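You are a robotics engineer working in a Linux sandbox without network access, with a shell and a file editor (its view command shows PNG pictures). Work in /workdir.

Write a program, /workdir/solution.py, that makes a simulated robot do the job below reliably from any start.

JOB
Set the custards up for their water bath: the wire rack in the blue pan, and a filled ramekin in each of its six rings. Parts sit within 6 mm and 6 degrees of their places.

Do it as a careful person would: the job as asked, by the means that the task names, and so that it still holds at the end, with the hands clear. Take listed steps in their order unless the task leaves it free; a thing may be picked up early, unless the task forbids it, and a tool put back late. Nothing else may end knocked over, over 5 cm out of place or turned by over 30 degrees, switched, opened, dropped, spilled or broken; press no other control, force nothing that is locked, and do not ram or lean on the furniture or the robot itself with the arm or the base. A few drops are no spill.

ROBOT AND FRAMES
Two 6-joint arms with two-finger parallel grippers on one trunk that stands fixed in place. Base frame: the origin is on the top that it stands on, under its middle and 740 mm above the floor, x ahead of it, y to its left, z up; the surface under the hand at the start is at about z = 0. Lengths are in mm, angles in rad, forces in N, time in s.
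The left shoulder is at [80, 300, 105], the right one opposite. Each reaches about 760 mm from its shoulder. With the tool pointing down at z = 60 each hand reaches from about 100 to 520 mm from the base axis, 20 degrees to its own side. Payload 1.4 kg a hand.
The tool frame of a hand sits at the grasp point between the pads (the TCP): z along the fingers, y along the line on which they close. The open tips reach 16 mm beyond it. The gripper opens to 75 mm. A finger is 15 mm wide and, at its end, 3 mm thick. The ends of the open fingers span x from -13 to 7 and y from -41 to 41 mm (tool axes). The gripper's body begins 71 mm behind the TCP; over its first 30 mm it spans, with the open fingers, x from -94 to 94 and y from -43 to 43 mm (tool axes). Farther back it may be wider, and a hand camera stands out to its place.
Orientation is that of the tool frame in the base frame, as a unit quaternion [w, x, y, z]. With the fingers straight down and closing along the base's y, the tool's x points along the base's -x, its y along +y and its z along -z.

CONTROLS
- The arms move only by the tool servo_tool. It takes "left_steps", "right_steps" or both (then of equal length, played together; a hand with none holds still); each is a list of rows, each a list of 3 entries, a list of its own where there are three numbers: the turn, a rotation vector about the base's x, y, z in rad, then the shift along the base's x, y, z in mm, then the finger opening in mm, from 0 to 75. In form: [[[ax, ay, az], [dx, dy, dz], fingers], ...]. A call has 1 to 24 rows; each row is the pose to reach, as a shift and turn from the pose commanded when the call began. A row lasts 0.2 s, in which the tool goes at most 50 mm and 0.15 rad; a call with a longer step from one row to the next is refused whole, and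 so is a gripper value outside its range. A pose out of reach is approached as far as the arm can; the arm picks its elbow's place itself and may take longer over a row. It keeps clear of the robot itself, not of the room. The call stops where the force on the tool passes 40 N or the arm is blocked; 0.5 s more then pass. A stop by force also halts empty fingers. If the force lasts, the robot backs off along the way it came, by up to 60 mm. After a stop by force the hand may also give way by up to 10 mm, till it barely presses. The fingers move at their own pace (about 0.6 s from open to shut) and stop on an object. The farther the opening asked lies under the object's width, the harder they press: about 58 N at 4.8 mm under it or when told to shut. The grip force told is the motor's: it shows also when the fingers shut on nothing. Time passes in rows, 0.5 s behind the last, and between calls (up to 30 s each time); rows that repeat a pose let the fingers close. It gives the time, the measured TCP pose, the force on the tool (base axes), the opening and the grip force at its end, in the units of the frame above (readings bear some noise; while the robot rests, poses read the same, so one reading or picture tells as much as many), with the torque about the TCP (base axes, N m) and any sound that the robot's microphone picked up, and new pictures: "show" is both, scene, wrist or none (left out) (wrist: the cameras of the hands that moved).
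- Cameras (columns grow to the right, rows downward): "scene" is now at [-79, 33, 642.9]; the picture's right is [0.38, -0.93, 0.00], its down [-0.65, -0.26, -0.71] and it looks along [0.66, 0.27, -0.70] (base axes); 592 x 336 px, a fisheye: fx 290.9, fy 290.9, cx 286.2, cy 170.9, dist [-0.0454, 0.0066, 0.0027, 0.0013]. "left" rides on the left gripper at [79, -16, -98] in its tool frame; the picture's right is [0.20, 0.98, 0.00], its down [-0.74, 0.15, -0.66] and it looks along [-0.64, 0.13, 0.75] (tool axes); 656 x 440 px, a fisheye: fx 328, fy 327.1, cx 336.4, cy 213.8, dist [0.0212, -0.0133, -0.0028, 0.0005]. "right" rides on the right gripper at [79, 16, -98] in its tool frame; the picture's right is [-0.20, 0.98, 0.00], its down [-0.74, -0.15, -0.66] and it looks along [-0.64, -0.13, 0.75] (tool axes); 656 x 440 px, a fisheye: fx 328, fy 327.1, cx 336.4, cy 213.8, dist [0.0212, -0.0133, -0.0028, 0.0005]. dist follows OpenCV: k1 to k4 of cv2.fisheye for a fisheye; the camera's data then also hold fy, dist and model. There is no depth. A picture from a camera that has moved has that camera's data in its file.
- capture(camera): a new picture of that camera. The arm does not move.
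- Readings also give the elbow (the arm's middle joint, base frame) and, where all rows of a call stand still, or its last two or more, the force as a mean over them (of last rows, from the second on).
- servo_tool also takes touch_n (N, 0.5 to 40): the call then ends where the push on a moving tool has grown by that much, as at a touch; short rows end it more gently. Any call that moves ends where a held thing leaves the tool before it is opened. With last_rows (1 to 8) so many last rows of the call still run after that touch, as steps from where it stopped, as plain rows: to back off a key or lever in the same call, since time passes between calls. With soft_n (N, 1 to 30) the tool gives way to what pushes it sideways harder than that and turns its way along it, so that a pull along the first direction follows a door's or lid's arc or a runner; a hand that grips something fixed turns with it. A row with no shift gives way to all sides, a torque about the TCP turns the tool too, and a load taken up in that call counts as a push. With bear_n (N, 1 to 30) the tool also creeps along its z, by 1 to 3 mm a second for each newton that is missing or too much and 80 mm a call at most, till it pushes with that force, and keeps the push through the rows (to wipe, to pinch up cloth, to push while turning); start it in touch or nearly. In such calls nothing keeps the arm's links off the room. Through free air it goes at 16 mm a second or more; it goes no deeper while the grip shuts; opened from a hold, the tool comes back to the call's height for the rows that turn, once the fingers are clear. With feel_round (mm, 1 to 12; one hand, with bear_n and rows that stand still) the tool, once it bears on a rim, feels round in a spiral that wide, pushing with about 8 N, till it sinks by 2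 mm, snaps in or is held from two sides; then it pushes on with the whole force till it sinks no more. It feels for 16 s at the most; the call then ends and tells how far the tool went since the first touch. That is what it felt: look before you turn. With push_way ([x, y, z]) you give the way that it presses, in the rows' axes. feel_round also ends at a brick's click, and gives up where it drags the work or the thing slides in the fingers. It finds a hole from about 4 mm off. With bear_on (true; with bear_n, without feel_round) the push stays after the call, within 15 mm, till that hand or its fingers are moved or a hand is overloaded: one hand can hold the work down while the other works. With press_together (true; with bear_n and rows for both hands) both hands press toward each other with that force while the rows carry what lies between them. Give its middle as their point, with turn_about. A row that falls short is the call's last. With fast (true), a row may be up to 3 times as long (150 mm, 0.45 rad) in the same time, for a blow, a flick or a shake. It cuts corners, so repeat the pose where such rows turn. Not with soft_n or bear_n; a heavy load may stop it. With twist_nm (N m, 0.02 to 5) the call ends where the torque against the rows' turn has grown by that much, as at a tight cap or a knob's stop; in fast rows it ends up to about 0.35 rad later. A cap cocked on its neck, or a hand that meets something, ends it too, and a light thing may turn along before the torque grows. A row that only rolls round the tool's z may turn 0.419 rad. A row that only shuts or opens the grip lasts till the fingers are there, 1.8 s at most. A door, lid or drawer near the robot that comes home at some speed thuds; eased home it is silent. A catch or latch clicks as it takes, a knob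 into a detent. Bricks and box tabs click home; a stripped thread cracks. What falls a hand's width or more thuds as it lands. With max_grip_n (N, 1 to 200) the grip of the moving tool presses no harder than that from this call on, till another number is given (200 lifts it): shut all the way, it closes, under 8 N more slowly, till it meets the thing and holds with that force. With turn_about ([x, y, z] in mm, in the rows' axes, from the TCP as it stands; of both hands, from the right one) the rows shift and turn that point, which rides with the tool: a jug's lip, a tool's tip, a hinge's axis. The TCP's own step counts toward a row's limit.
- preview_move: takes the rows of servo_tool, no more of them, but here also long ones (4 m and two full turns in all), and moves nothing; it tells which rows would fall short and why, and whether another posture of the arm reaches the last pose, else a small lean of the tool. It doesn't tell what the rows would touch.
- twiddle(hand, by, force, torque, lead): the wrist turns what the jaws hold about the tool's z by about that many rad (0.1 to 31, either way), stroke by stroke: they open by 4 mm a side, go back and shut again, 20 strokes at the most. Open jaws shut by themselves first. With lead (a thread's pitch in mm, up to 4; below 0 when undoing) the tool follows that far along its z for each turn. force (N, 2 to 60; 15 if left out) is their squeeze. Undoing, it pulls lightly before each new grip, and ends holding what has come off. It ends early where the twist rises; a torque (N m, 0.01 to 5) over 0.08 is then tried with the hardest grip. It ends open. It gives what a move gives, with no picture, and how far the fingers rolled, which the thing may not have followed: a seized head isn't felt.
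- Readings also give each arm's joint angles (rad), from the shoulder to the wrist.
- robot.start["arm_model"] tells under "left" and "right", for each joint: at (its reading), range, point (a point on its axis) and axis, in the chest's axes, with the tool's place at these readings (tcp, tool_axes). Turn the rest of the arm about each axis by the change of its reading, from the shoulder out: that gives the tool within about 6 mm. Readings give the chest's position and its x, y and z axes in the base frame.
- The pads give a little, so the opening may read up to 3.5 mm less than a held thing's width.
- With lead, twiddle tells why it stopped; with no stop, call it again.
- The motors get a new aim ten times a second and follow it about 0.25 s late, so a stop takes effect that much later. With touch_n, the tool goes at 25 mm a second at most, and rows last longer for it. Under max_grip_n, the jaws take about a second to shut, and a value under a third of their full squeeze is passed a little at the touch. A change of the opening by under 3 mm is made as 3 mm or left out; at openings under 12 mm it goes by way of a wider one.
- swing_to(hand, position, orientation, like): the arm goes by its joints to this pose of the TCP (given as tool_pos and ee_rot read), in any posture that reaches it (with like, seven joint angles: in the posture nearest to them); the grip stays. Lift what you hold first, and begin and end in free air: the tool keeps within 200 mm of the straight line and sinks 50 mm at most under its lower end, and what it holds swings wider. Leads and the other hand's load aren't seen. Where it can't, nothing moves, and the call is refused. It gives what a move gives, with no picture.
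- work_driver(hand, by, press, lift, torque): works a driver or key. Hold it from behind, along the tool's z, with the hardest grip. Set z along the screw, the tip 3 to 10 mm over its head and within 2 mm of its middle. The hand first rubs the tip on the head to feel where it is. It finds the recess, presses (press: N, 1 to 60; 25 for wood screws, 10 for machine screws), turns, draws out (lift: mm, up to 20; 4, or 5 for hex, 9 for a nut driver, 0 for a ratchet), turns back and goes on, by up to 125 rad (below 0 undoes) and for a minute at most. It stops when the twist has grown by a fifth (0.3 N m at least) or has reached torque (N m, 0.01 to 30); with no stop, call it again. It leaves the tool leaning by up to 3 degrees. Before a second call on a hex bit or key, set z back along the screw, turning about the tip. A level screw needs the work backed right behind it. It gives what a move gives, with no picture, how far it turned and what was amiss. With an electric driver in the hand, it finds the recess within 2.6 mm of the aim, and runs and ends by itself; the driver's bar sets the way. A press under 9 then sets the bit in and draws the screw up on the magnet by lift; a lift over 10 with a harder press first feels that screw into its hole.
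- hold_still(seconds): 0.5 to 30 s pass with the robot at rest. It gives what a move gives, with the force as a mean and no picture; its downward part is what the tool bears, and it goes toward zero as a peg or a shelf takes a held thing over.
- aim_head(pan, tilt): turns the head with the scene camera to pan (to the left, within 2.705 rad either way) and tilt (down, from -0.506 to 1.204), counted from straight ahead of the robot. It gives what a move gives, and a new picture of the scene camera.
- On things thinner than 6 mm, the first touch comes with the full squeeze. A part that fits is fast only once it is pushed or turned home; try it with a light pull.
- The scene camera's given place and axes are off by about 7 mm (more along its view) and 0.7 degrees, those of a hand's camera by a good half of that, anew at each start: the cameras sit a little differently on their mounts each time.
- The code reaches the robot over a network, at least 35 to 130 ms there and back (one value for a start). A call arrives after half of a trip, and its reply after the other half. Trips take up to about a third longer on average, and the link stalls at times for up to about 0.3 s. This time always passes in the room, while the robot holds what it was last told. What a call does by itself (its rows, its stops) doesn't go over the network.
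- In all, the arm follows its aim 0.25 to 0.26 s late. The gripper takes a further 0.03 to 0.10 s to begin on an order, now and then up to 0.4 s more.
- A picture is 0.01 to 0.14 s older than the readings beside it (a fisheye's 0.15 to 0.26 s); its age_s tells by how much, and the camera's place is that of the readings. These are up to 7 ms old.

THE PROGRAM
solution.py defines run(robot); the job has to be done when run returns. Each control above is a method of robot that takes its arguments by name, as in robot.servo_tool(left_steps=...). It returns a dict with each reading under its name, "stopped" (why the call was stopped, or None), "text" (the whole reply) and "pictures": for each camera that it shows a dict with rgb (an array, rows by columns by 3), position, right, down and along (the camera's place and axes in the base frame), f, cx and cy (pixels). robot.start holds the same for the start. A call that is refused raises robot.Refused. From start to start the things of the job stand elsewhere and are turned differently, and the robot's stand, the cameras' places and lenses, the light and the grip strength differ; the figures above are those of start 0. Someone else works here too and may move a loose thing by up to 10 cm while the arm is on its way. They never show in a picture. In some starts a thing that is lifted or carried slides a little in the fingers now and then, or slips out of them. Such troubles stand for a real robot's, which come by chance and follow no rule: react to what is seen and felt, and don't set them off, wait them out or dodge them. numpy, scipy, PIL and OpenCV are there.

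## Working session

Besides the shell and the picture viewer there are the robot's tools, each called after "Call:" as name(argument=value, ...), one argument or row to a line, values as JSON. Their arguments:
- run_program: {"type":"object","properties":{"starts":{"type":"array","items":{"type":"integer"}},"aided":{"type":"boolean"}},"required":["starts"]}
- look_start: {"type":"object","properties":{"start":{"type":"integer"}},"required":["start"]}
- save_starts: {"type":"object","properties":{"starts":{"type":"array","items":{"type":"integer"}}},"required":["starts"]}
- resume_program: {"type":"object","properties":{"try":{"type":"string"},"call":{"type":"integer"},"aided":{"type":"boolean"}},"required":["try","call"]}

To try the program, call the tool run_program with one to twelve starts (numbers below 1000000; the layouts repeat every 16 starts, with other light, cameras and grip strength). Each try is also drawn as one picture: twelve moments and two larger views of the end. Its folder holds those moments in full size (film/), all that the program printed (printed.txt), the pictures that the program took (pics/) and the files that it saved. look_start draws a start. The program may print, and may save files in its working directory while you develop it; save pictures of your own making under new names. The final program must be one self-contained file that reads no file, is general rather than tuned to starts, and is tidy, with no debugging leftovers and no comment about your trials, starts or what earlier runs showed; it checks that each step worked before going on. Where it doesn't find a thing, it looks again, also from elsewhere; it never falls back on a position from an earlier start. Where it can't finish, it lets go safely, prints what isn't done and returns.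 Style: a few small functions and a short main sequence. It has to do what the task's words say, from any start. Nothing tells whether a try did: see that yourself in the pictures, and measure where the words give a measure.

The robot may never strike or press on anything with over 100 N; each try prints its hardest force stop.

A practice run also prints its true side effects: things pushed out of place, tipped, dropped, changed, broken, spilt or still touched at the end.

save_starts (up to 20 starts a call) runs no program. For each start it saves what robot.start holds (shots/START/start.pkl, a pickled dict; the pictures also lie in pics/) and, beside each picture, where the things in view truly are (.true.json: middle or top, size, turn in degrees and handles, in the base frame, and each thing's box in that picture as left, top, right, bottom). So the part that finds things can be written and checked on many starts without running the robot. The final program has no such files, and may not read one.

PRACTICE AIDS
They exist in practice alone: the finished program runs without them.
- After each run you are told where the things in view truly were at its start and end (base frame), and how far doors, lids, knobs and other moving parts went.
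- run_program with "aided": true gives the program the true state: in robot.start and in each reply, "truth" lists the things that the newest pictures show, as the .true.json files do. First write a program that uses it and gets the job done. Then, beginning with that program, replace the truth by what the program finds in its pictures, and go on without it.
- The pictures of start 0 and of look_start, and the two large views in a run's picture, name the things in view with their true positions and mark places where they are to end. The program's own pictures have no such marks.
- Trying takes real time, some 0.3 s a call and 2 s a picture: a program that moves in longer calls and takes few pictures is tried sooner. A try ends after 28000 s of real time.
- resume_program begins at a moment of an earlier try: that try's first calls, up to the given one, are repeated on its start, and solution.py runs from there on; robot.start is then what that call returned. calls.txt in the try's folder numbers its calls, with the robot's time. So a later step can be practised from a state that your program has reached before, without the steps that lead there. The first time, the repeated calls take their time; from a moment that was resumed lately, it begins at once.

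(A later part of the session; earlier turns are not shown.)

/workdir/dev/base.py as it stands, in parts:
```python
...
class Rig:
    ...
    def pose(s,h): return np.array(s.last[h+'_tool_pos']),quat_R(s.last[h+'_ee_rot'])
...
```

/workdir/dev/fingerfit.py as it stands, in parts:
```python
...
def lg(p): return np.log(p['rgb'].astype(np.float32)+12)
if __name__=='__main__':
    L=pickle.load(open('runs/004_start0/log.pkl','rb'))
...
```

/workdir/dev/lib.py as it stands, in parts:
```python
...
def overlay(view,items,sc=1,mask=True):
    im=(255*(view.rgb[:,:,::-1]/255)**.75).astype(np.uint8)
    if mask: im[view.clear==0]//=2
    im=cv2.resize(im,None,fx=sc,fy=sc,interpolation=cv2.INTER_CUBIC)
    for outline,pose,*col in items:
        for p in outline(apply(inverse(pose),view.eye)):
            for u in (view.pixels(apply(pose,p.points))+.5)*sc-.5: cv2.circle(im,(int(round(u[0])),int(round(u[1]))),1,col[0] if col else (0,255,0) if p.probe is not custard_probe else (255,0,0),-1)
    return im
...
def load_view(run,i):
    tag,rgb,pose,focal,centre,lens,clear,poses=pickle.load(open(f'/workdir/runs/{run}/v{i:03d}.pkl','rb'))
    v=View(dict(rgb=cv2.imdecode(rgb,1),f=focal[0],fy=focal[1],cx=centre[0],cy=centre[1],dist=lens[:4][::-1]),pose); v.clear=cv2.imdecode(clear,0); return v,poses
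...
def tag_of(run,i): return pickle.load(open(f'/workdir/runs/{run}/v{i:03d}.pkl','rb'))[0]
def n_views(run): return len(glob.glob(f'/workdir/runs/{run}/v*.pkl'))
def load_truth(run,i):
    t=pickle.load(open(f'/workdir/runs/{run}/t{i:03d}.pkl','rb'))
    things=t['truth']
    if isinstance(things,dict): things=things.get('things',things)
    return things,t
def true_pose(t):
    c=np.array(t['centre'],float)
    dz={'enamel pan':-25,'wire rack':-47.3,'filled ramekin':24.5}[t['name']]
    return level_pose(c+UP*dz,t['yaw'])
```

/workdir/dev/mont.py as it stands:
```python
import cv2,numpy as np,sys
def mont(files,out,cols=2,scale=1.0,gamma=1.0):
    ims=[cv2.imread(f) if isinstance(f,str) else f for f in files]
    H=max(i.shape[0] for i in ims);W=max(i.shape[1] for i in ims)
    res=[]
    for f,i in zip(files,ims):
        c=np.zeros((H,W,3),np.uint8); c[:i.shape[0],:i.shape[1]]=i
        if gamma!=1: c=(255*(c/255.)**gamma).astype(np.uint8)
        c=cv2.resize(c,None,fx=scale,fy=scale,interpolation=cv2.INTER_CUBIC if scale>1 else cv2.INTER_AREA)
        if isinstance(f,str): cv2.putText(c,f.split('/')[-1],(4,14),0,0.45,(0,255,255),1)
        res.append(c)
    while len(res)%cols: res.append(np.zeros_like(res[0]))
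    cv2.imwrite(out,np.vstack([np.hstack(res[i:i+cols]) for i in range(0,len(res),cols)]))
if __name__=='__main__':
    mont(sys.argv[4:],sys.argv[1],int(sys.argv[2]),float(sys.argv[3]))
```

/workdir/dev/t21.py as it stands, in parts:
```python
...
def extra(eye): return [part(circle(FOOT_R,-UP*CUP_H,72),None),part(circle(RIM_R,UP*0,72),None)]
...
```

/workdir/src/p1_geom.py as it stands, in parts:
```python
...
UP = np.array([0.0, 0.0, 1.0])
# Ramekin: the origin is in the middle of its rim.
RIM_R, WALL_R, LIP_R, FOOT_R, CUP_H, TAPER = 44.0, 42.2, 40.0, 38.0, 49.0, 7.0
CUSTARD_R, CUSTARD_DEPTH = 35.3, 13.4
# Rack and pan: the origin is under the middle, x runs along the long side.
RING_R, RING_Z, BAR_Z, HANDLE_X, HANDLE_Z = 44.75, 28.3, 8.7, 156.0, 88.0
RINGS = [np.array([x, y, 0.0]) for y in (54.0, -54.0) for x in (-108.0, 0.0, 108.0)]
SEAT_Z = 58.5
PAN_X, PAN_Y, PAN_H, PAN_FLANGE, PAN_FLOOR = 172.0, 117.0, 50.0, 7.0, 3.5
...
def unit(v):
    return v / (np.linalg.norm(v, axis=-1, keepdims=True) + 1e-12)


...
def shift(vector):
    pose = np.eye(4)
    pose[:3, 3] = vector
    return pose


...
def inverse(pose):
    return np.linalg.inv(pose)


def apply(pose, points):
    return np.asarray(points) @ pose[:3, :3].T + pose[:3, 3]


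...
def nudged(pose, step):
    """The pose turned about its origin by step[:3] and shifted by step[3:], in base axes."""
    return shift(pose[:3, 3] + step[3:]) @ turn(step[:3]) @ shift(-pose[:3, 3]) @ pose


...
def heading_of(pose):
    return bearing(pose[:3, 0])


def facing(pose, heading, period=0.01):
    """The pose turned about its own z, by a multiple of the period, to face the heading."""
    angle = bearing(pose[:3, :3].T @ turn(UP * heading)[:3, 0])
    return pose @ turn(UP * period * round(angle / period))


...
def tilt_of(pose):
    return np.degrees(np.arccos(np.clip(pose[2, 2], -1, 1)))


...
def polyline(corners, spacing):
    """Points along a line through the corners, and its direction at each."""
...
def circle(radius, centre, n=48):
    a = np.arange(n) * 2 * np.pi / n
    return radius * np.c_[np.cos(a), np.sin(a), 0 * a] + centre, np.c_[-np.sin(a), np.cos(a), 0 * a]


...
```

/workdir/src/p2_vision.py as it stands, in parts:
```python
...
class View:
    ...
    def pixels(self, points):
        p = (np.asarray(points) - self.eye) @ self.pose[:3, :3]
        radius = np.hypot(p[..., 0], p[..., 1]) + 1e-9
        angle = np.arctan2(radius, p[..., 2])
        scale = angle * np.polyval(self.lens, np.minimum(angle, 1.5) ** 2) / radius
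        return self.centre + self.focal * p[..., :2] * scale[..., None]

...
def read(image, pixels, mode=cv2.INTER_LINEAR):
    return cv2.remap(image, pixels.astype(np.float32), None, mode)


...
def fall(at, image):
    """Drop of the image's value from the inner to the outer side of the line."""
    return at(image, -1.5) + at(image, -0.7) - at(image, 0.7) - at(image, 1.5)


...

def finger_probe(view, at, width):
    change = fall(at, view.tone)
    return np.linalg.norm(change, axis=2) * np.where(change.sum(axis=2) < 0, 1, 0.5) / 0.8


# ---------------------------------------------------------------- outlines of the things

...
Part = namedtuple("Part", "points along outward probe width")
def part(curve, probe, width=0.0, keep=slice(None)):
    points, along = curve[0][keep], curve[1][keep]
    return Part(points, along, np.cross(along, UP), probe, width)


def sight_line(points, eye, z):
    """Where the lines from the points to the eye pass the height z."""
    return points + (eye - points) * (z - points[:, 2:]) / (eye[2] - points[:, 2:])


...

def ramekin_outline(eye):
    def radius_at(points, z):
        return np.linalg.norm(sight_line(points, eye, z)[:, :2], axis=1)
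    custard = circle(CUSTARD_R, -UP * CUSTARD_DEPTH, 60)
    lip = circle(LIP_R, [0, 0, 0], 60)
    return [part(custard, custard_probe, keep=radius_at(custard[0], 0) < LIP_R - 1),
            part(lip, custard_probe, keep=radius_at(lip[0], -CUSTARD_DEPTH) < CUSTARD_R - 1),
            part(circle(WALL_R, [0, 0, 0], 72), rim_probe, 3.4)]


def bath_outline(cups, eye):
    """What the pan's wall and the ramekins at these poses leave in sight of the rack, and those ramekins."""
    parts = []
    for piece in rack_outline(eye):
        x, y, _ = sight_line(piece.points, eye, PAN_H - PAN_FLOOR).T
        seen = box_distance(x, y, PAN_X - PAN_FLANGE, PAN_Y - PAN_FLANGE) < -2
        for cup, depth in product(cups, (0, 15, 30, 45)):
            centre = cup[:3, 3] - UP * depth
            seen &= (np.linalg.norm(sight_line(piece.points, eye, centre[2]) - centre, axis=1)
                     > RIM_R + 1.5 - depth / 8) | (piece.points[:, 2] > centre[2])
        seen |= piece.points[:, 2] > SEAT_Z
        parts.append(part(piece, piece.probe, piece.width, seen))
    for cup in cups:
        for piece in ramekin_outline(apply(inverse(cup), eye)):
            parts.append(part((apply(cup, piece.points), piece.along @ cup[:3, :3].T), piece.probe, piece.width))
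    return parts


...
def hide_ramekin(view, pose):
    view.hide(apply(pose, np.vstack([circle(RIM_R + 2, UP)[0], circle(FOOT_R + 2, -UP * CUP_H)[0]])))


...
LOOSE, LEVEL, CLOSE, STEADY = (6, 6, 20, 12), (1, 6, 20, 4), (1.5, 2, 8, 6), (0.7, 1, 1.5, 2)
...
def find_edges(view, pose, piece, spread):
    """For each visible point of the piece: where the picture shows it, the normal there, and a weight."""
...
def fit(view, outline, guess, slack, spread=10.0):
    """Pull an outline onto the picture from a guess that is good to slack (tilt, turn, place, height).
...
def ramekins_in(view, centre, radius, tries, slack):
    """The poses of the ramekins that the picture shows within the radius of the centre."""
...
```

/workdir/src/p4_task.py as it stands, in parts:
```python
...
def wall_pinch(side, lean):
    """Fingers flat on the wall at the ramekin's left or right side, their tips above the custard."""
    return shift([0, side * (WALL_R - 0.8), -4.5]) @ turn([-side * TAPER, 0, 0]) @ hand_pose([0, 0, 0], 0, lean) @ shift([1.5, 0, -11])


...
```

View /workdir/pics/a.png

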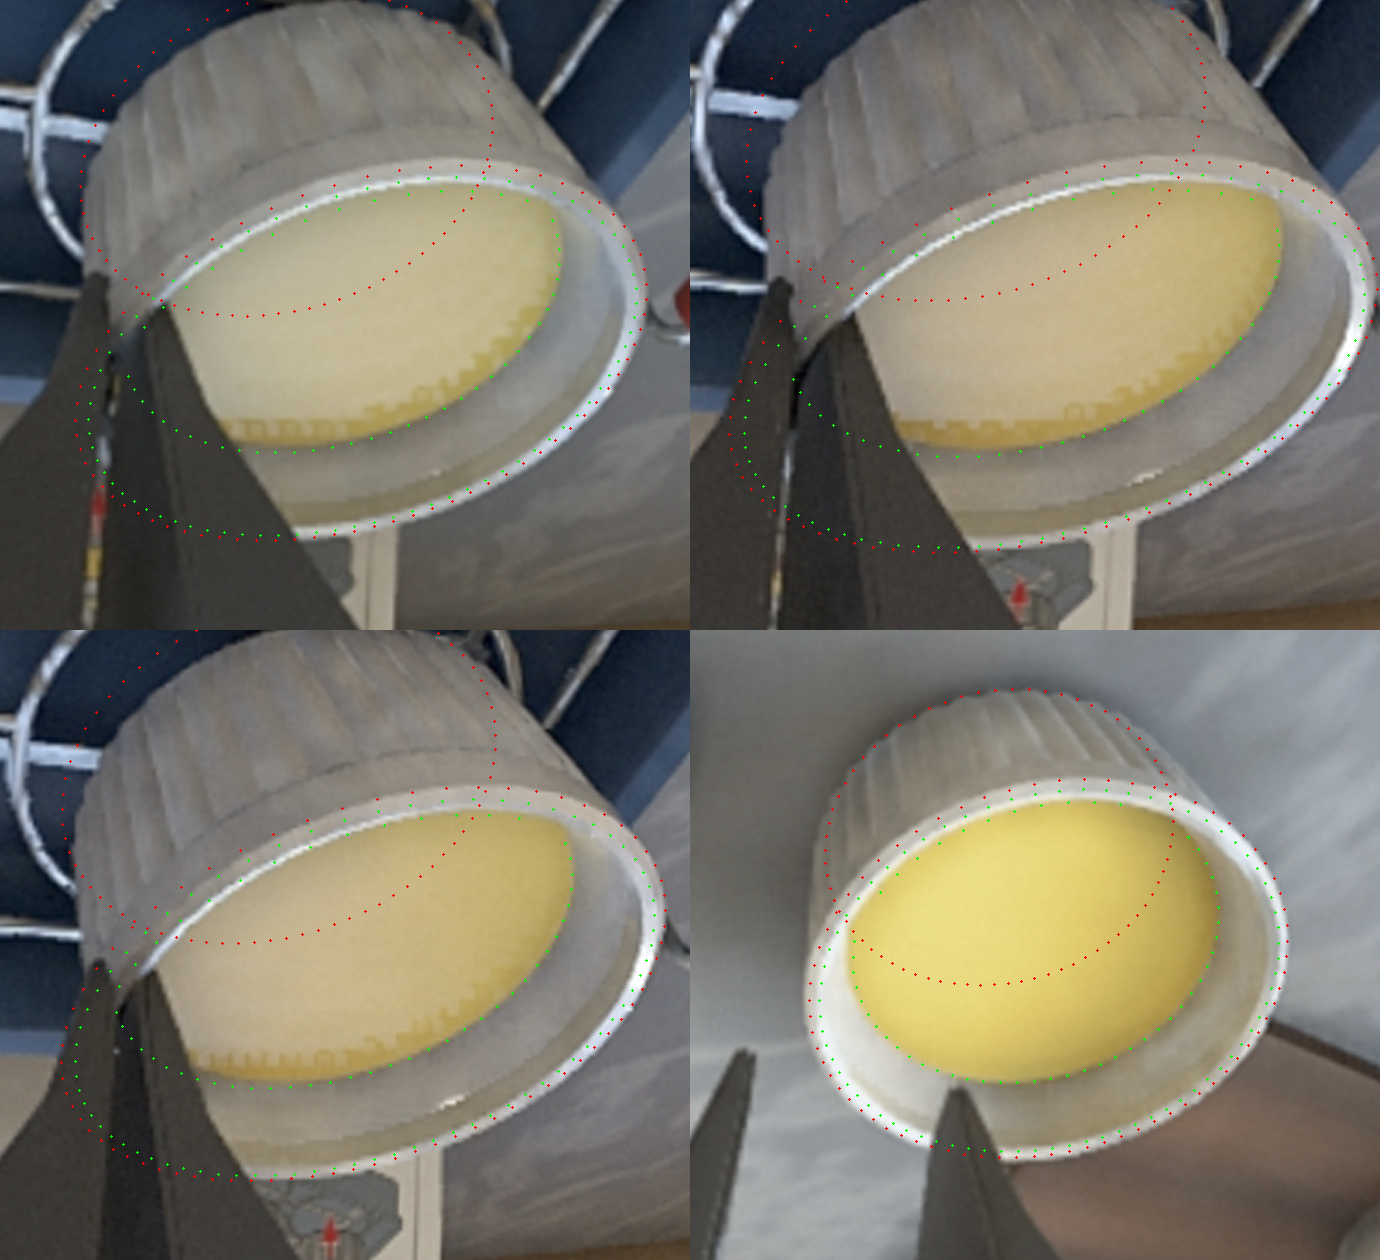

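```bash
cd /workdir; cat > dev/cupm.py <<'E'
def edge_probe(view, at, width):
    change = fall(at, view.tone)
    return np.linalg.norm(change, axis=2) * np.where(change.sum(axis=2) > 0, 1, 0.6) / 0.6
def make_outline(R=42.0,r=2.0,cr=35.3,cd=13.4,fr=38.0,fz=49.0,top=43.0,rim=False,sides=True):
    def outline(eye):
        def radius_at(points, z):
            return np.linalg.norm(sight_line(points, eye, z)[:, :2], axis=1)
        bead, along = circle(R, -UP * r, 72)
        across = unit(np.cross(along, eye - bead))
        radial = np.cross(along, UP)
        facing_eye = ((eye - bead) * (radial - UP * np.tan(np.radians(TAPER)))).sum(axis=1) > 0
        custard = circle(cr, -UP * cd, 60)
        lip = bead - r * across
        foot = circle(fr, -UP * fz, 72)
        parts = [part(custard, custard_probe, keep=radius_at(custard[0], -r) < R - r - 1.5),
                 part((lip, along), custard_probe, keep=radius_at(lip, -cd) < cr - 1),
                 part((bead + r * across, along), edge_probe, keep=~facing_eye),
                 part(foot, edge_probe, keep=facing_eye)]
        if sides:
          for k in np.flatnonzero(facing_eye != np.roll(facing_eye, 1)):
            n = unit(radial[k] + radial[k - 1])
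            pts, al = polyline([n * fr - UP * fz, n * top - UP * 10], 4)
            parts.append(Part(pts, al, np.tile(n, (len(pts), 1)), edge_probe, 0.0))
        if rim: parts.append(part((bead, along), rim_probe, 3.4, keep=~facing_eye))
        return parts
    return outline
def held_samples(runs):
  S=[]
  for run in runs:
    for i in range(n_views(run)-1):
      if tag_of(run,i)=='ramekin' and tag_of(run,i+1)=='rack':
        v,(C,)=load_view(run,i); _,(R,)=load_view(run,i+1); th,t=load_truth(run,i)
        Rt=facing([true_pose(x) for x in th if x['name']=='wire rack'][0],heading_of(R),180)
        ct=min([x for x in th if x['name']=='filled ramekin'],key=lambda x:np.linalg.norm(true_pose(x)[:3,3]-C[:3,3]))
        S.append((run,i,v,C,apply(R@inverse(Rt),np.array(ct['centre'],float)),ct['tilt'],R,t['arms']['left'][0]))
  return S
E
cat > dev/t22.py <<'E'
exec(open('/workdir/dev/lib.py').read()); exec(open('/workdir/dev/cupm.py').read())
np.set_printoptions(precision=1)
S=held_samples(('016_start4','016_start1'))
for kw in (dict(),dict(sides=False),dict(rim=True),dict(fr=37),dict(fz=48),dict(cd=14.4),dict(cr=36),dict(r=2.5,R=41.5)):
    o=make_outline(**kw); E=[]
    for run,i,v,C,ct,tt,R,tool in S:
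        f=fit(v,o,C,LOOSE); f=fit(v,o,f.pose,LOOSE,4)
        E.append(np.r_[tool[:3,:3].T@(apply(f.pose,-UP*24.5)-ct),tilt_of(inverse(R)@f.pose)-tt,f.match*10,(inverse(tool)@f.pose)[1,3]])
    E=np.array(E); print(kw,'mean',E.mean(0),'sd',E.std(0))
o=make_outline(); ims=[]
for k in (3,12,19,27):
    run,i,v,C,ct,tt,R,tool=S[k]; f=fit(v,o,C,LOOSE); f=fit(v,o,f.pose,LOOSE,4)
    c=v.pixels(apply(C,-UP*20)); x0,y0=int(max(0,c[0]-115)),int(max(0,c[1]-105))
    ims.append(overlay(v,[(o,f.pose,(0,0,255))],3,False)[y0*3:y0*3+630,x0*3:x0*3+690])
mont(ims,'pics/a.png',2,1)
E
OMP_NUM_THREADS=1 python3 dev/t22.py
```

```text
{} mean [ 0.6 -0.5 -0.2  0.   6.9 40.5] sd [1.4 1.9 3.1 1.2 0.4 1.9]
{'sides': False} mean [-0.   0.   0.4  0.4  7.5 40.9] sd [1.3 1.8 3.  1.  0.3 1.7]
{'rim': True} mean [ 0.4 -1.  -1.3  0.5  7.1 39.9] sd [1.1 1.4 1.8 1.2 0.4 1.2]
{'fr': 37} mean [ 1.4 -1.7 -1.6 -0.4  7.  39.5] sd [1.4 1.9 3.  1.2 0.4 1.9]
{'fz': 48} mean [ 0.9 -1.  -0.9 -0.1  7.2 40.1] sd [1.3 1.9 3.  1.1 0.4 1.9]
{'cd': 14.4} mean [ 0.7 -0.6 -0.5 -0.   7.8 40.4] sd [1.3 2.  3.  1.1 0.5 2. ]
{'cr': 36} mean [ 1.  -1.5 -1.5  0.1  6.5 39.6] sd [2.4 3.5 4.8 1.1 0.5 3.3]
{'r': 2.5, 'R': 41.5} mean [ 0.9 -1.  -1.   0.5  6.7 39.8] sd [1.8 2.5 3.8 1.3 0.5 2.4]
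```

View /workdir/pics/a.png

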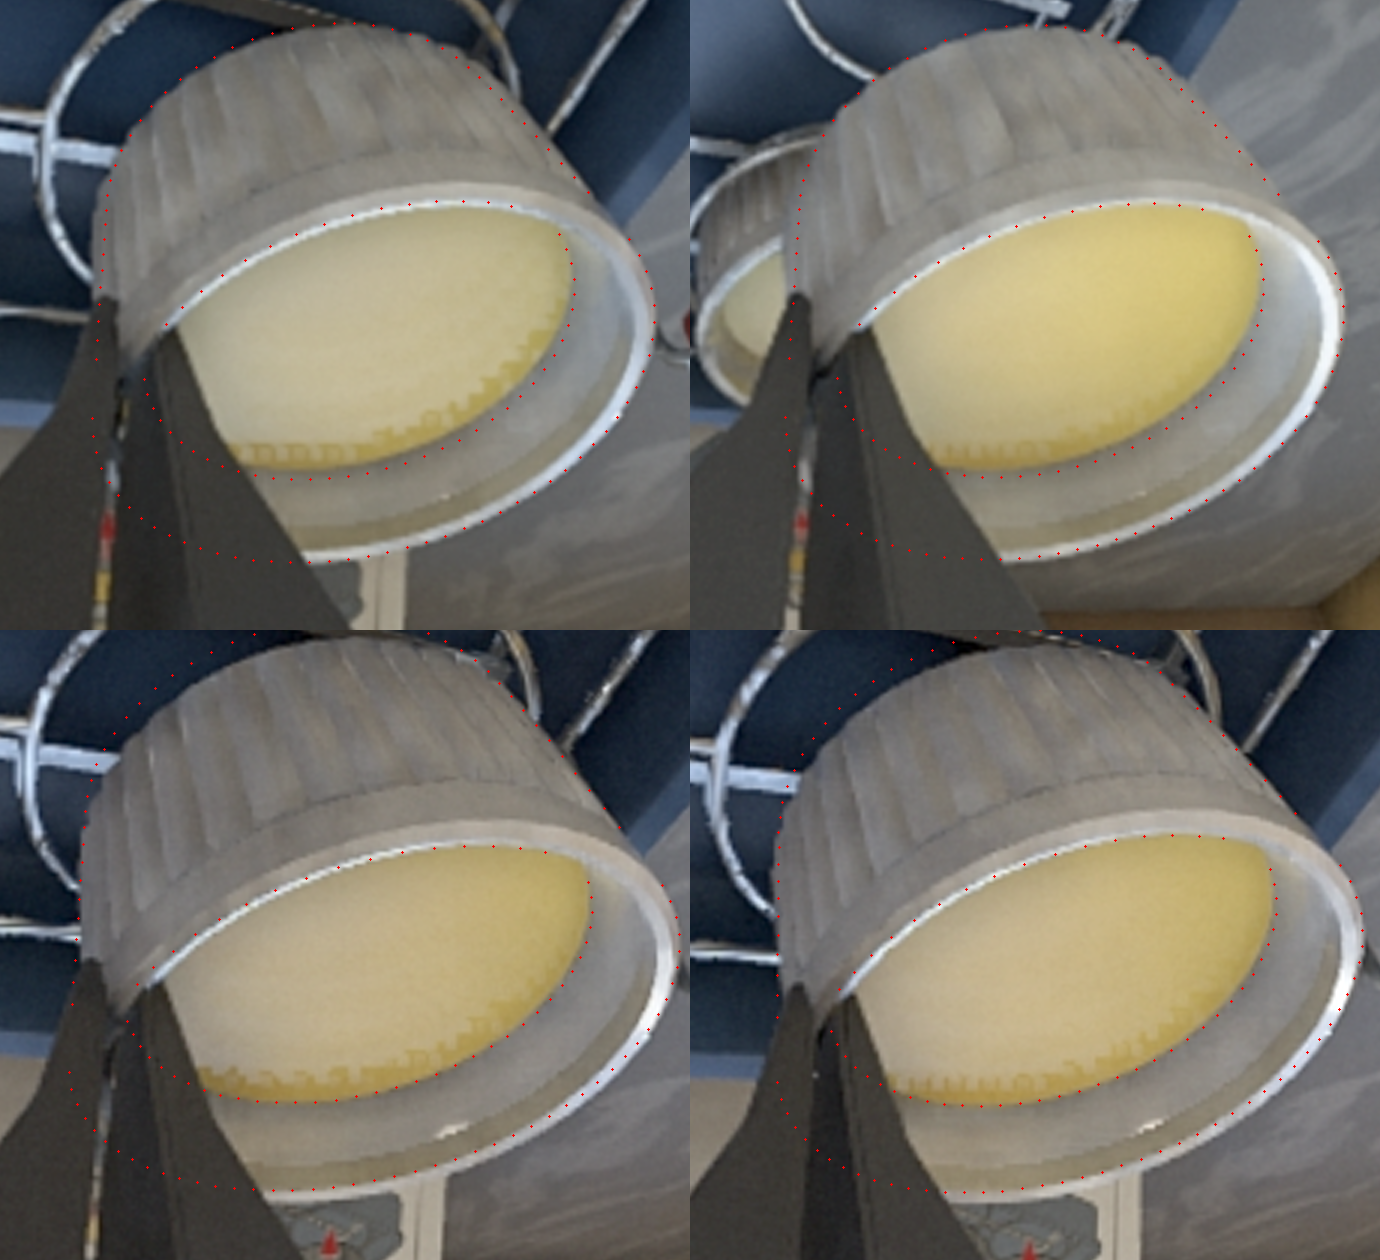

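```bash
cd /workdir; cat > dev/t23.py <<'E'
exec(open('/workdir/dev/lib.py').read()); exec(open('/workdir/dev/cupm.py').read())
np.set_printoptions(precision=2)
S=held_samples(('016_start4','016_start1'))
views=[]
for run,i,v,C,ct,tt,R,tool in S[:12:2]+S[12:15]+S[16::2]:
    P=shift(ct-apply(C,-UP*24.5))@C; views.append([v,P,ct])
for run in ('016_start4','016_start1'):
    k=0
    for i in range(n_views(run)-1):
        if tag_of(run,i)=='ramekin' and tag_of(run,i+1)!='rack':
            v,(C,)=load_view(run,i); th,t=load_truth(run,i)
            if t['arms']['left'][3]>10: views.append([v,C,None])
print(len(views))
names=['R','r','rz','cr','cd','fr','fz','ri']
def curves(q,eye):
    R,r,rz,cr,cd,fr,fz,ri=q
    bead,along=circle(R,-UP*rz,72); across=unit(np.cross(along,eye-bead)); radial=np.cross(along,UP)
    return [circle(cr,-UP*cd,72)[0],bead-ri*across,bead+r*across,circle(fr,-UP*fz,72)[0]],along,radial,bead
def keeps(q,eye):
    R,r,rz,cr,cd,fr,fz,ri=q
    c,along,radial,bead=curves(q,eye)
    rad=lambda p,z:np.linalg.norm(sight_line(p,eye,z)[:,:2],axis=1)
    f=((eye-bead)*(radial-UP*0.123)).sum(1)
    return [rad(c[0],-rz)<R-ri-2,rad(c[1],-cd)<cr-2,f<0,f>8]
probes=[custard_probe,custard_probe,edge_probe,edge_probe]
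q=np.array([42,2,2,35.3,14,38,49,2.]); q0=q.copy()
for it,reach in enumerate((6,5,4,3,3,2,2)):
    obs=[]
    for v,P,ct in views:
        eye=apply(inverse(P),v.eye); c,along,radial,_=curves(q,eye); o=[]
        for j,(pts,k) in enumerate(zip(c,keeps(q,eye))):
            idx=np.flatnonzero(k)
            if not len(idx): continue
            pp,found,normal,w=find_edges(v,P,Part(pts[idx],along[idx],radial[idx],probes[j],0.),reach)
            ii=[np.argmin(np.linalg.norm(pts-x,axis=1)) for x in pp]
            o.append((j,np.array(ii,int),found,normal,w))
        obs.append(o)
    def res(x,split=False):
        out=[[],[],[],[]]; extra=[]
        for n,((v,P,ct),o) in enumerate(zip(views,obs)):
            d=x[8+5*n:13+5*n]; Q=nudged(P,np.r_[d[:2],0,d[2:]])
            c=curves(x[:8],apply(inverse(Q),v.eye))[0]
            for j,ii,found,normal,w in o:
                if len(ii): out[j].append(((v.pixels(apply(Q,c[j][ii]))-found)*normal).sum(1)*np.sqrt(w))
            if ct is not None: extra.append((apply(Q,-UP*24.5)-ct)/0.7)
        if split: return [np.concatenate(o) for o in out],np.array(extra)*0.7
        return np.concatenate(sum(out,[])+extra+[(x[:8]-q0)*0.5,[(x[0]+x[1]-44)*3,(x[2]-x[1])*3]])
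    x=least_squares(res,np.r_[q,np.zeros(5*len(views))],loss='cauchy',f_scale=reach/3,max_nfev=4).x
    o,e=res(x,True); q=x[:8]
    print(it,dict(zip(names,q.round(2))),[round(float(np.median(np.abs(r))),2) for r in o],e.mean(0),e.std(0))
    for n,w in enumerate(views): d=x[8+5*n:13+5*n]; w[1]=nudged(w[1],np.r_[d[:2],0,d[2:]])
ims=[]
def o(eye):
    c,along,radial,_=curves(q,eye); return [Part(p[k],along[k],radial[k],None,0) for p,k in zip(c,keeps(q,eye))]
for k in (1,7,13,len(views)-1):
    v,C,_=views[k]
    c=v.pixels(apply(C,-UP*20)); x0,y0=int(max(0,c[0]-115)),int(max(0,c[1]-105))
    ims.append(overlay(v,[(o,C,(0,0,255))],3,False)[y0*3:y0*3+630,x0*3:x0*3+690])
mont(ims,'pics/a.png',2,1)
E
OMP_NUM_THREADS=1 python3 dev/t23.py 2>&1 | sed 's/np.float64//g'
```

```text
29
0 {'R': (41.87), 'r': (2.91), 'rz': (0.47), 'cr': (35.69), 'cd': (15.2), 'fr': (38.76), 'fz': (47.85), 'ri': (-0.14)} [0.43, 1.3, 1.58, 0.66] [ 0.18 -0.28 -0.34] [0.39 0.27 0.24]
1 {'R': (41.87), 'r': (2.91), 'rz': (0.47), 'cr': (35.69), 'cd': (15.2), 'fr': (38.76), 'fz': (47.85), 'ri': (-0.14)} [0.5, 1.0, 1.5, 0.5] [ 0.18 -0.28 -0.34] [0.39 0.27 0.24]
2 {'R': (41.87), 'r': (2.91), 'rz': (0.47), 'cr': (35.69), 'cd': (15.2), 'fr': (38.76), 'fz': (47.85), 'ri': (-0.14)} [0.4, 1.2, 1.2, 0.8] [ 0.18 -0.28 -0.34] [0.39 0.27 0.24]
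3 {'R': (41.87), 'r': (2.91), 'rz': (0.47), 'cr': (35.69), 'cd': (15.2), 'fr': (38.76), 'fz': (47.85), 'ri': (-0.14)} [0.3, 0.9, 1.2, 0.6] [ 0.18 -0.28 -0.34] [0.39 0.27 0.24]
4 {'R': (41.87), 'r': (2.91), 'rz': (0.47), 'cr': (35.69), 'cd': (15.2), 'fr': (38.76), 'fz': (47.85), 'ri': (-0.14)} [0.3, 0.9, 1.2, 0.6] [ 0.18 -0.28 -0.34] [0.39 0.27 0.24]
5 {'R': (41.87), 'r': (2.91), 'rz': (0.47), 'cr': (35.69), 'cd': (15.2), 'fr': (38.76), 'fz': (47.85), 'ri': (-0.14)} [0.2, 0.56, 1.0, 0.6] [ 0.18 -0.28 -0.34] [0.39 0.27 0.24]
6 {'R': (41.87), 'r': (2.91), 'rz': (0.47), 'cr': (35.69), 'cd': (15.2), 'fr': (38.76), 'fz': (47.85), 'ri': (-0.14)} [0.2, 0.56, 1.0, 0.6] [ 0.18 -0.28 -0.34] [0.39 0.27 0.24]
```

View /workdir/pics/a.png

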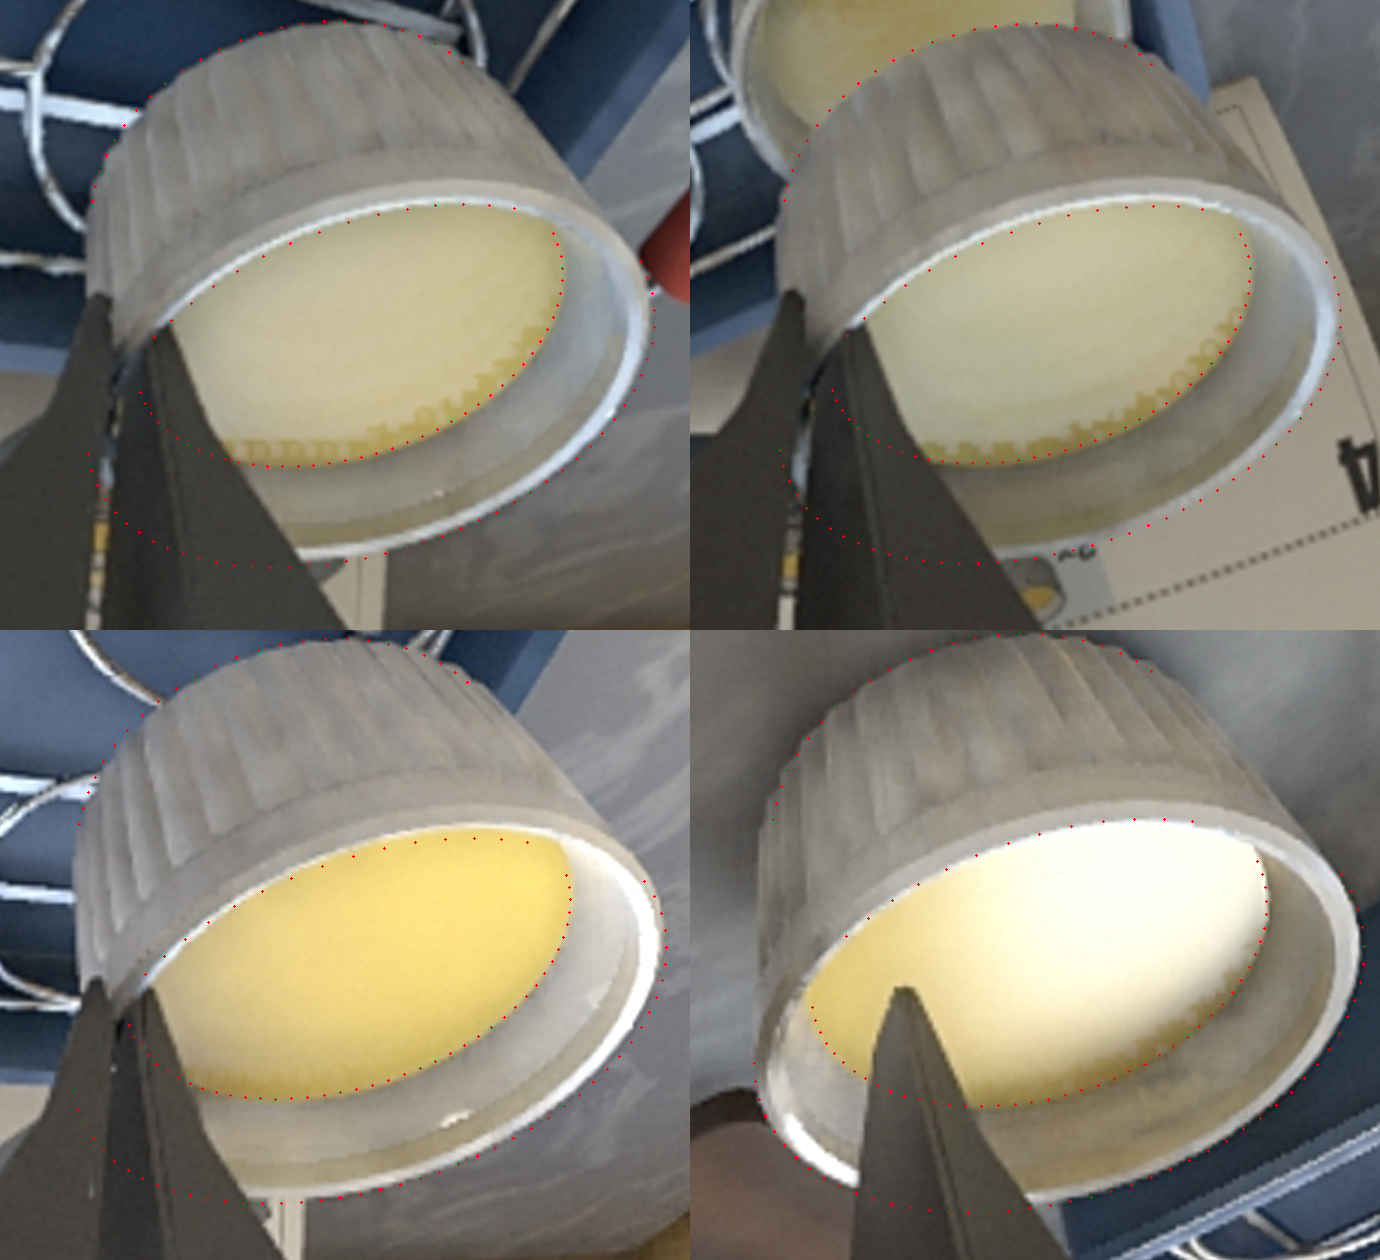

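```bash
cd /workdir; python3 - <<'E'
p='dev/t23.py'; s=open(p).read()
s=s.replace("    x=least_squares(res,np.r_[q,np.zeros(5*len(views))],loss='cauchy',f_scale=reach/3,max_nfev=4).x\n","""    x=np.r_[q,np.zeros(5*len(views))]; r0=res(x); J=np.array([(res(x+0.01*e)-r0)/0.01 for e in np.eye(len(x))]).T; dx=np.zeros(len(x))
    for _ in range(8):
        w=1/np.sqrt(1+((r0+J@dx)/(reach/3))**2); w[-10:]=1
        dx=np.linalg.lstsq(J*w[:,None],-r0*w,rcond=None)[0]
    x=x+dx
""").replace("(6,5,4,3,3,2,2)","(6,6,5,4,3,3,2,2,2)")
open(p,'w').write(s)
E
OMP_NUM_THREADS=1 python3 dev/t23.py 2>&1 | sed 's/np.float64//g' | tail -4
```

```text
5 {'R': (42.2), 'r': (2.01), 'rz': (2.02), 'cr': (35.91), 'cd': (16.54), 'fr': (40.74), 'fz': (44.23), 'ri': (2.09)} [0.03, 0.21, 0.28, 0.29] [ 0.1  -0.    0.05] [0.5  0.4  0.33]
6 {'R': (42.15), 'r': (2.06), 'rz': (2.06), 'cr': (35.9), 'cd': (16.55), 'fr': (40.72), 'fz': (44.28), 'ri': (2.04)} [0.15, 0.16, 0.19, 0.22] [ 0.1  -0.    0.07] [0.5  0.37 0.33]
7 {'R': (42.17), 'r': (2.03), 'rz': (2.03), 'cr': (35.89), 'cd': (16.53), 'fr': (40.71), 'fz': (44.27), 'ri': (2.04)} [0.17, 0.15, 0.19, 0.21] [ 0.09 -0.    0.07] [0.5  0.37 0.34]
8 {'R': (42.18), 'r': (2.02), 'rz': (2.02), 'cr': (35.89), 'cd': (16.53), 'fr': (40.71), 'fz': (44.27), 'ri': (2.03)} [0.17, 0.16, 0.19, 0.21] [ 0.09 -0.    0.07] [0.5  0.37 0.33]
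```

View /workdir/pics/a.png

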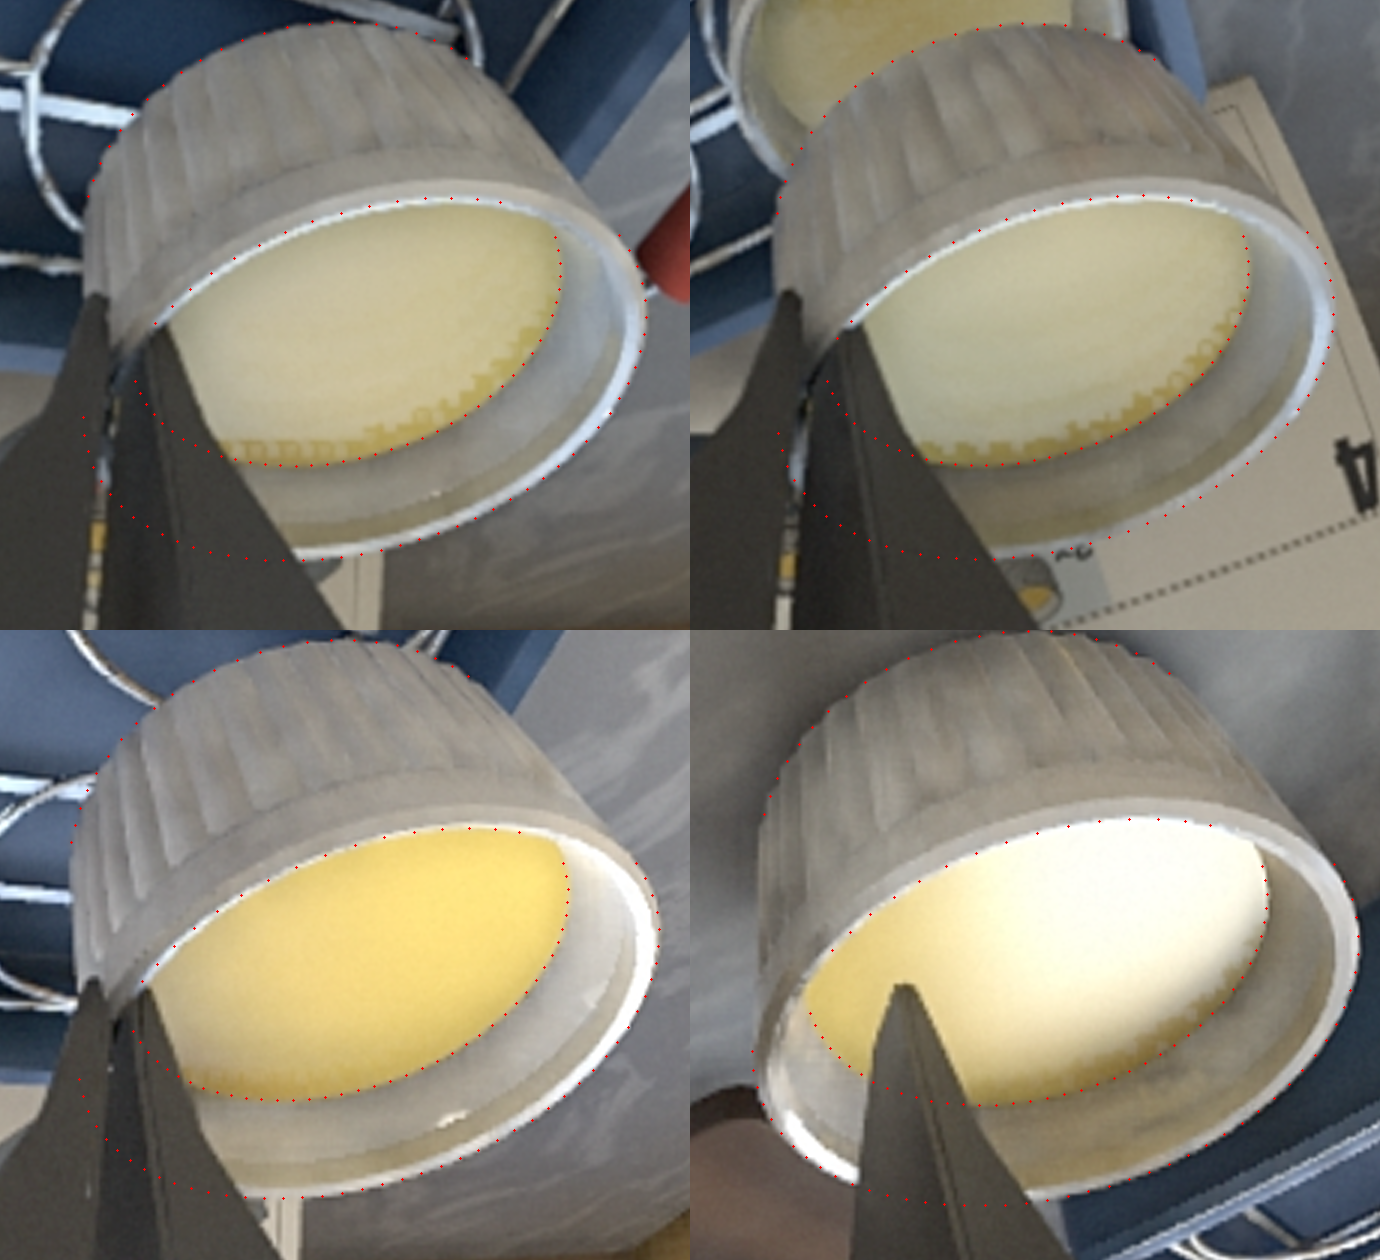

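```bash
cd /workdir; python3 - <<'E'
p='src/p1_geom.py'; s=open(p).read()
s=s.replace('''RIM_R, WALL_R, LIP_R, FOOT_R, CUP_H, TAPER = 44.0, 42.2, 40.0, 38.0, 49.0, 7.0
CUSTARD_R, CUSTARD_DEPTH = 35.3, 13.4
''','''RIM_R, BEAD_R, CUP_H, TAPER = 44.2, 2.0, 49.0, 5.0
FOOT_R, FOOT_DEPTH, CUSTARD_R, CUSTARD_DEPTH = 40.7, 44.3, 35.9, 16.5
''').replace("SEAT_Z = 58.5","SEAT_Z = 57.7")
open(p,'w').write(s)
p='src/p2_vision.py'; s=open(p).read()
old=s[s.index("def ramekin_outline"):s.index("def bath_outline")]
new='''def ramekin_outline(eye):
    """The custard's border and the ramekin's silhouette; from afar, its rim stands in for the silhouette."""
    def radius_at(points, z):
        return np.linalg.norm(sight_line(points, eye, z)[:, :2], axis=1)

    bead, along = circle(RIM_R - BEAD_R, -UP * BEAD_R, 72)
    across = BEAD_R * unit(np.cross(along, eye - bead))
    front = ((eye - bead) * (np.cross(along, UP) - UP * np.radians(TAPER))).sum(axis=1)
    custard = circle(CUSTARD_R, -UP * CUSTARD_DEPTH, 72)
    parts = [part(custard, custard_probe, keep=radius_at(custard[0], -BEAD_R) < RIM_R - 2 * BEAD_R - 1),
             part((bead - across, along), custard_probe, keep=radius_at(bead - across, -CUSTARD_DEPTH) < CUSTARD_R - 1)]
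    if np.linalg.norm(eye) > 330:
        return parts + [part((bead + across / 4, along), rim_probe, 3.4)]
    return parts + [part((bead + across, along), china_probe, keep=front < 0),
                    part(circle(FOOT_R, -UP * FOOT_DEPTH, 72), china_probe, keep=front > 8)]


'''
s=s.replace(old,new)
old=s[s.index("def finger_probe"):s.index("# ---------------------------------------------------------------- outlines")]
new='''def china_probe(view, at, width):
    change = fall(at, view.tone)
    return np.linalg.norm(change, axis=2) * np.where(change.sum(axis=2) > 0, 1, 0.6) / 0.6


'''+old
s=s.replace(old,new)
s=s.replace("circle(FOOT_R + 2, -UP * CUP_H)[0]","circle(FOOT_R + 1, -UP * CUP_H)[0]")
open(p,'w').write(s)
p='src/p4_task.py'; s=open(p).read()
s=s.replace("side * (WALL_R - 0.8)","side * (RIM_R - 2.6)")
open(p,'w').write(s)
E
cat > dev/t22.py <<'E'
exec(open('/workdir/dev/lib.py').read()); exec(open('/workdir/dev/cupm.py').read())
np.set_printoptions(precision=1)
S=held_samples(('016_start4','016_start1'))
for sl in (CLOSE,LOOSE):
    E=[]
    for run,i,v,C,ct,tt,R,tool in S:
        f=fit(v,ramekin_outline,C,sl); H=inverse(tool)@f.pose
        E.append(np.r_[tool[:3,:3].T@(apply(f.pose,-UP*24.5)-ct),tilt_of(inverse(R)@f.pose)-tt,f.match*10,H[:3,3],np.degrees(H[:2,2])])
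    E=np.array(E); print('mean',E.mean(0),'sd',E.std(0))
print(E[::3])
E
OMP_NUM_THREADS=1 python3 dev/t22.py
cat > dev/t24.py <<'E'
exec(open('/workdir/dev/lib.py').read())
import time
note=lambda *a:None
np.set_printoptions(precision=1)
def hand_views(runs):
    for run in runs:
        for i in range(n_views(run)):
            if tag_of(run,i)=='cups':
                v,_=load_view(run,i)
                if v.eye[2]<400: yield run,i,v
if __name__=='__main__':
  ims=[];t0=time.time()
  for run,i,v in list(hand_views(['015_start4']))[::4][:20]:
    c=v.eye+v.pose[:3,2]*(v.eye[2]-50)/-v.pose[2,2]*0.75
    cups=ramekins_in(v,c,170,8,LOOSE)
    im=overlay(v,[(ramekin_outline,c) for c in cups],1); cv2.putText(im,str(i),(5,25),0,1,(0,255,255),2); ims.append(im)
  print(len(ims),time.time()-t0); mont(ims,'pics/a.png',4,0.55)
E
OMP_NUM_THREADS=1 python3 dev/t24.py
```

```text
mean [ -0.2  -0.1  -0.2   0.    9.6  -0.6  40.9  11.6 -11.6   8.3] sd [0.9 0.9 1.  0.7 0.6 1.4 1.2 3.2 0.6 0.8]
mean [ -0.3   0.2   0.3   0.6   9.6  -0.5  41.   12.1 -11.2   7.9] sd [1.1 1.7 2.4 1.  0.7 1.1 1.7 3.6 1.3 1. ]
[[ -0.3  -0.6  -0.4   0.5   9.9  -1.1  40.7  10.2 -11.8   7.3]
 [ -0.1  -0.1   0.1   0.8   9.6  -0.8  40.7  10.1 -11.4   7.6]
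 [ -0.4  -0.4   0.4   0.5   9.4  -0.7  40.7   9.9 -11.1   7.8]
 [  0.6  -0.4  -0.4   0.7   9.9  -0.9  40.6  10.  -11.4   7.4]
 [  0.4  -0.2  -0.7  -0.1   9.8  -1.7  40.6  10.3 -11.3   8.1]
 [ -5.1   8.7  12.8   5.2   6.4  -3.9  49.6  20.9  -5.    5.3]
 [ -0.8  -0.6   0.1  -0.2  10.    0.3  40.8  13.6 -12.6   7.9]
 [ -0.4  -0.4  -0.1   0.7  10.   -0.7  40.7   9.4 -10.7   7.3]
 [ -0.3   0.6   0.1  -0.    9.9   1.4  40.7  18.7 -11.4  10. ]
 [ -0.4  -0.5  -0.7   0.6   9.8   1.5  40.5  18.9 -11.5  10.1]]
20 24.617944955825806
```

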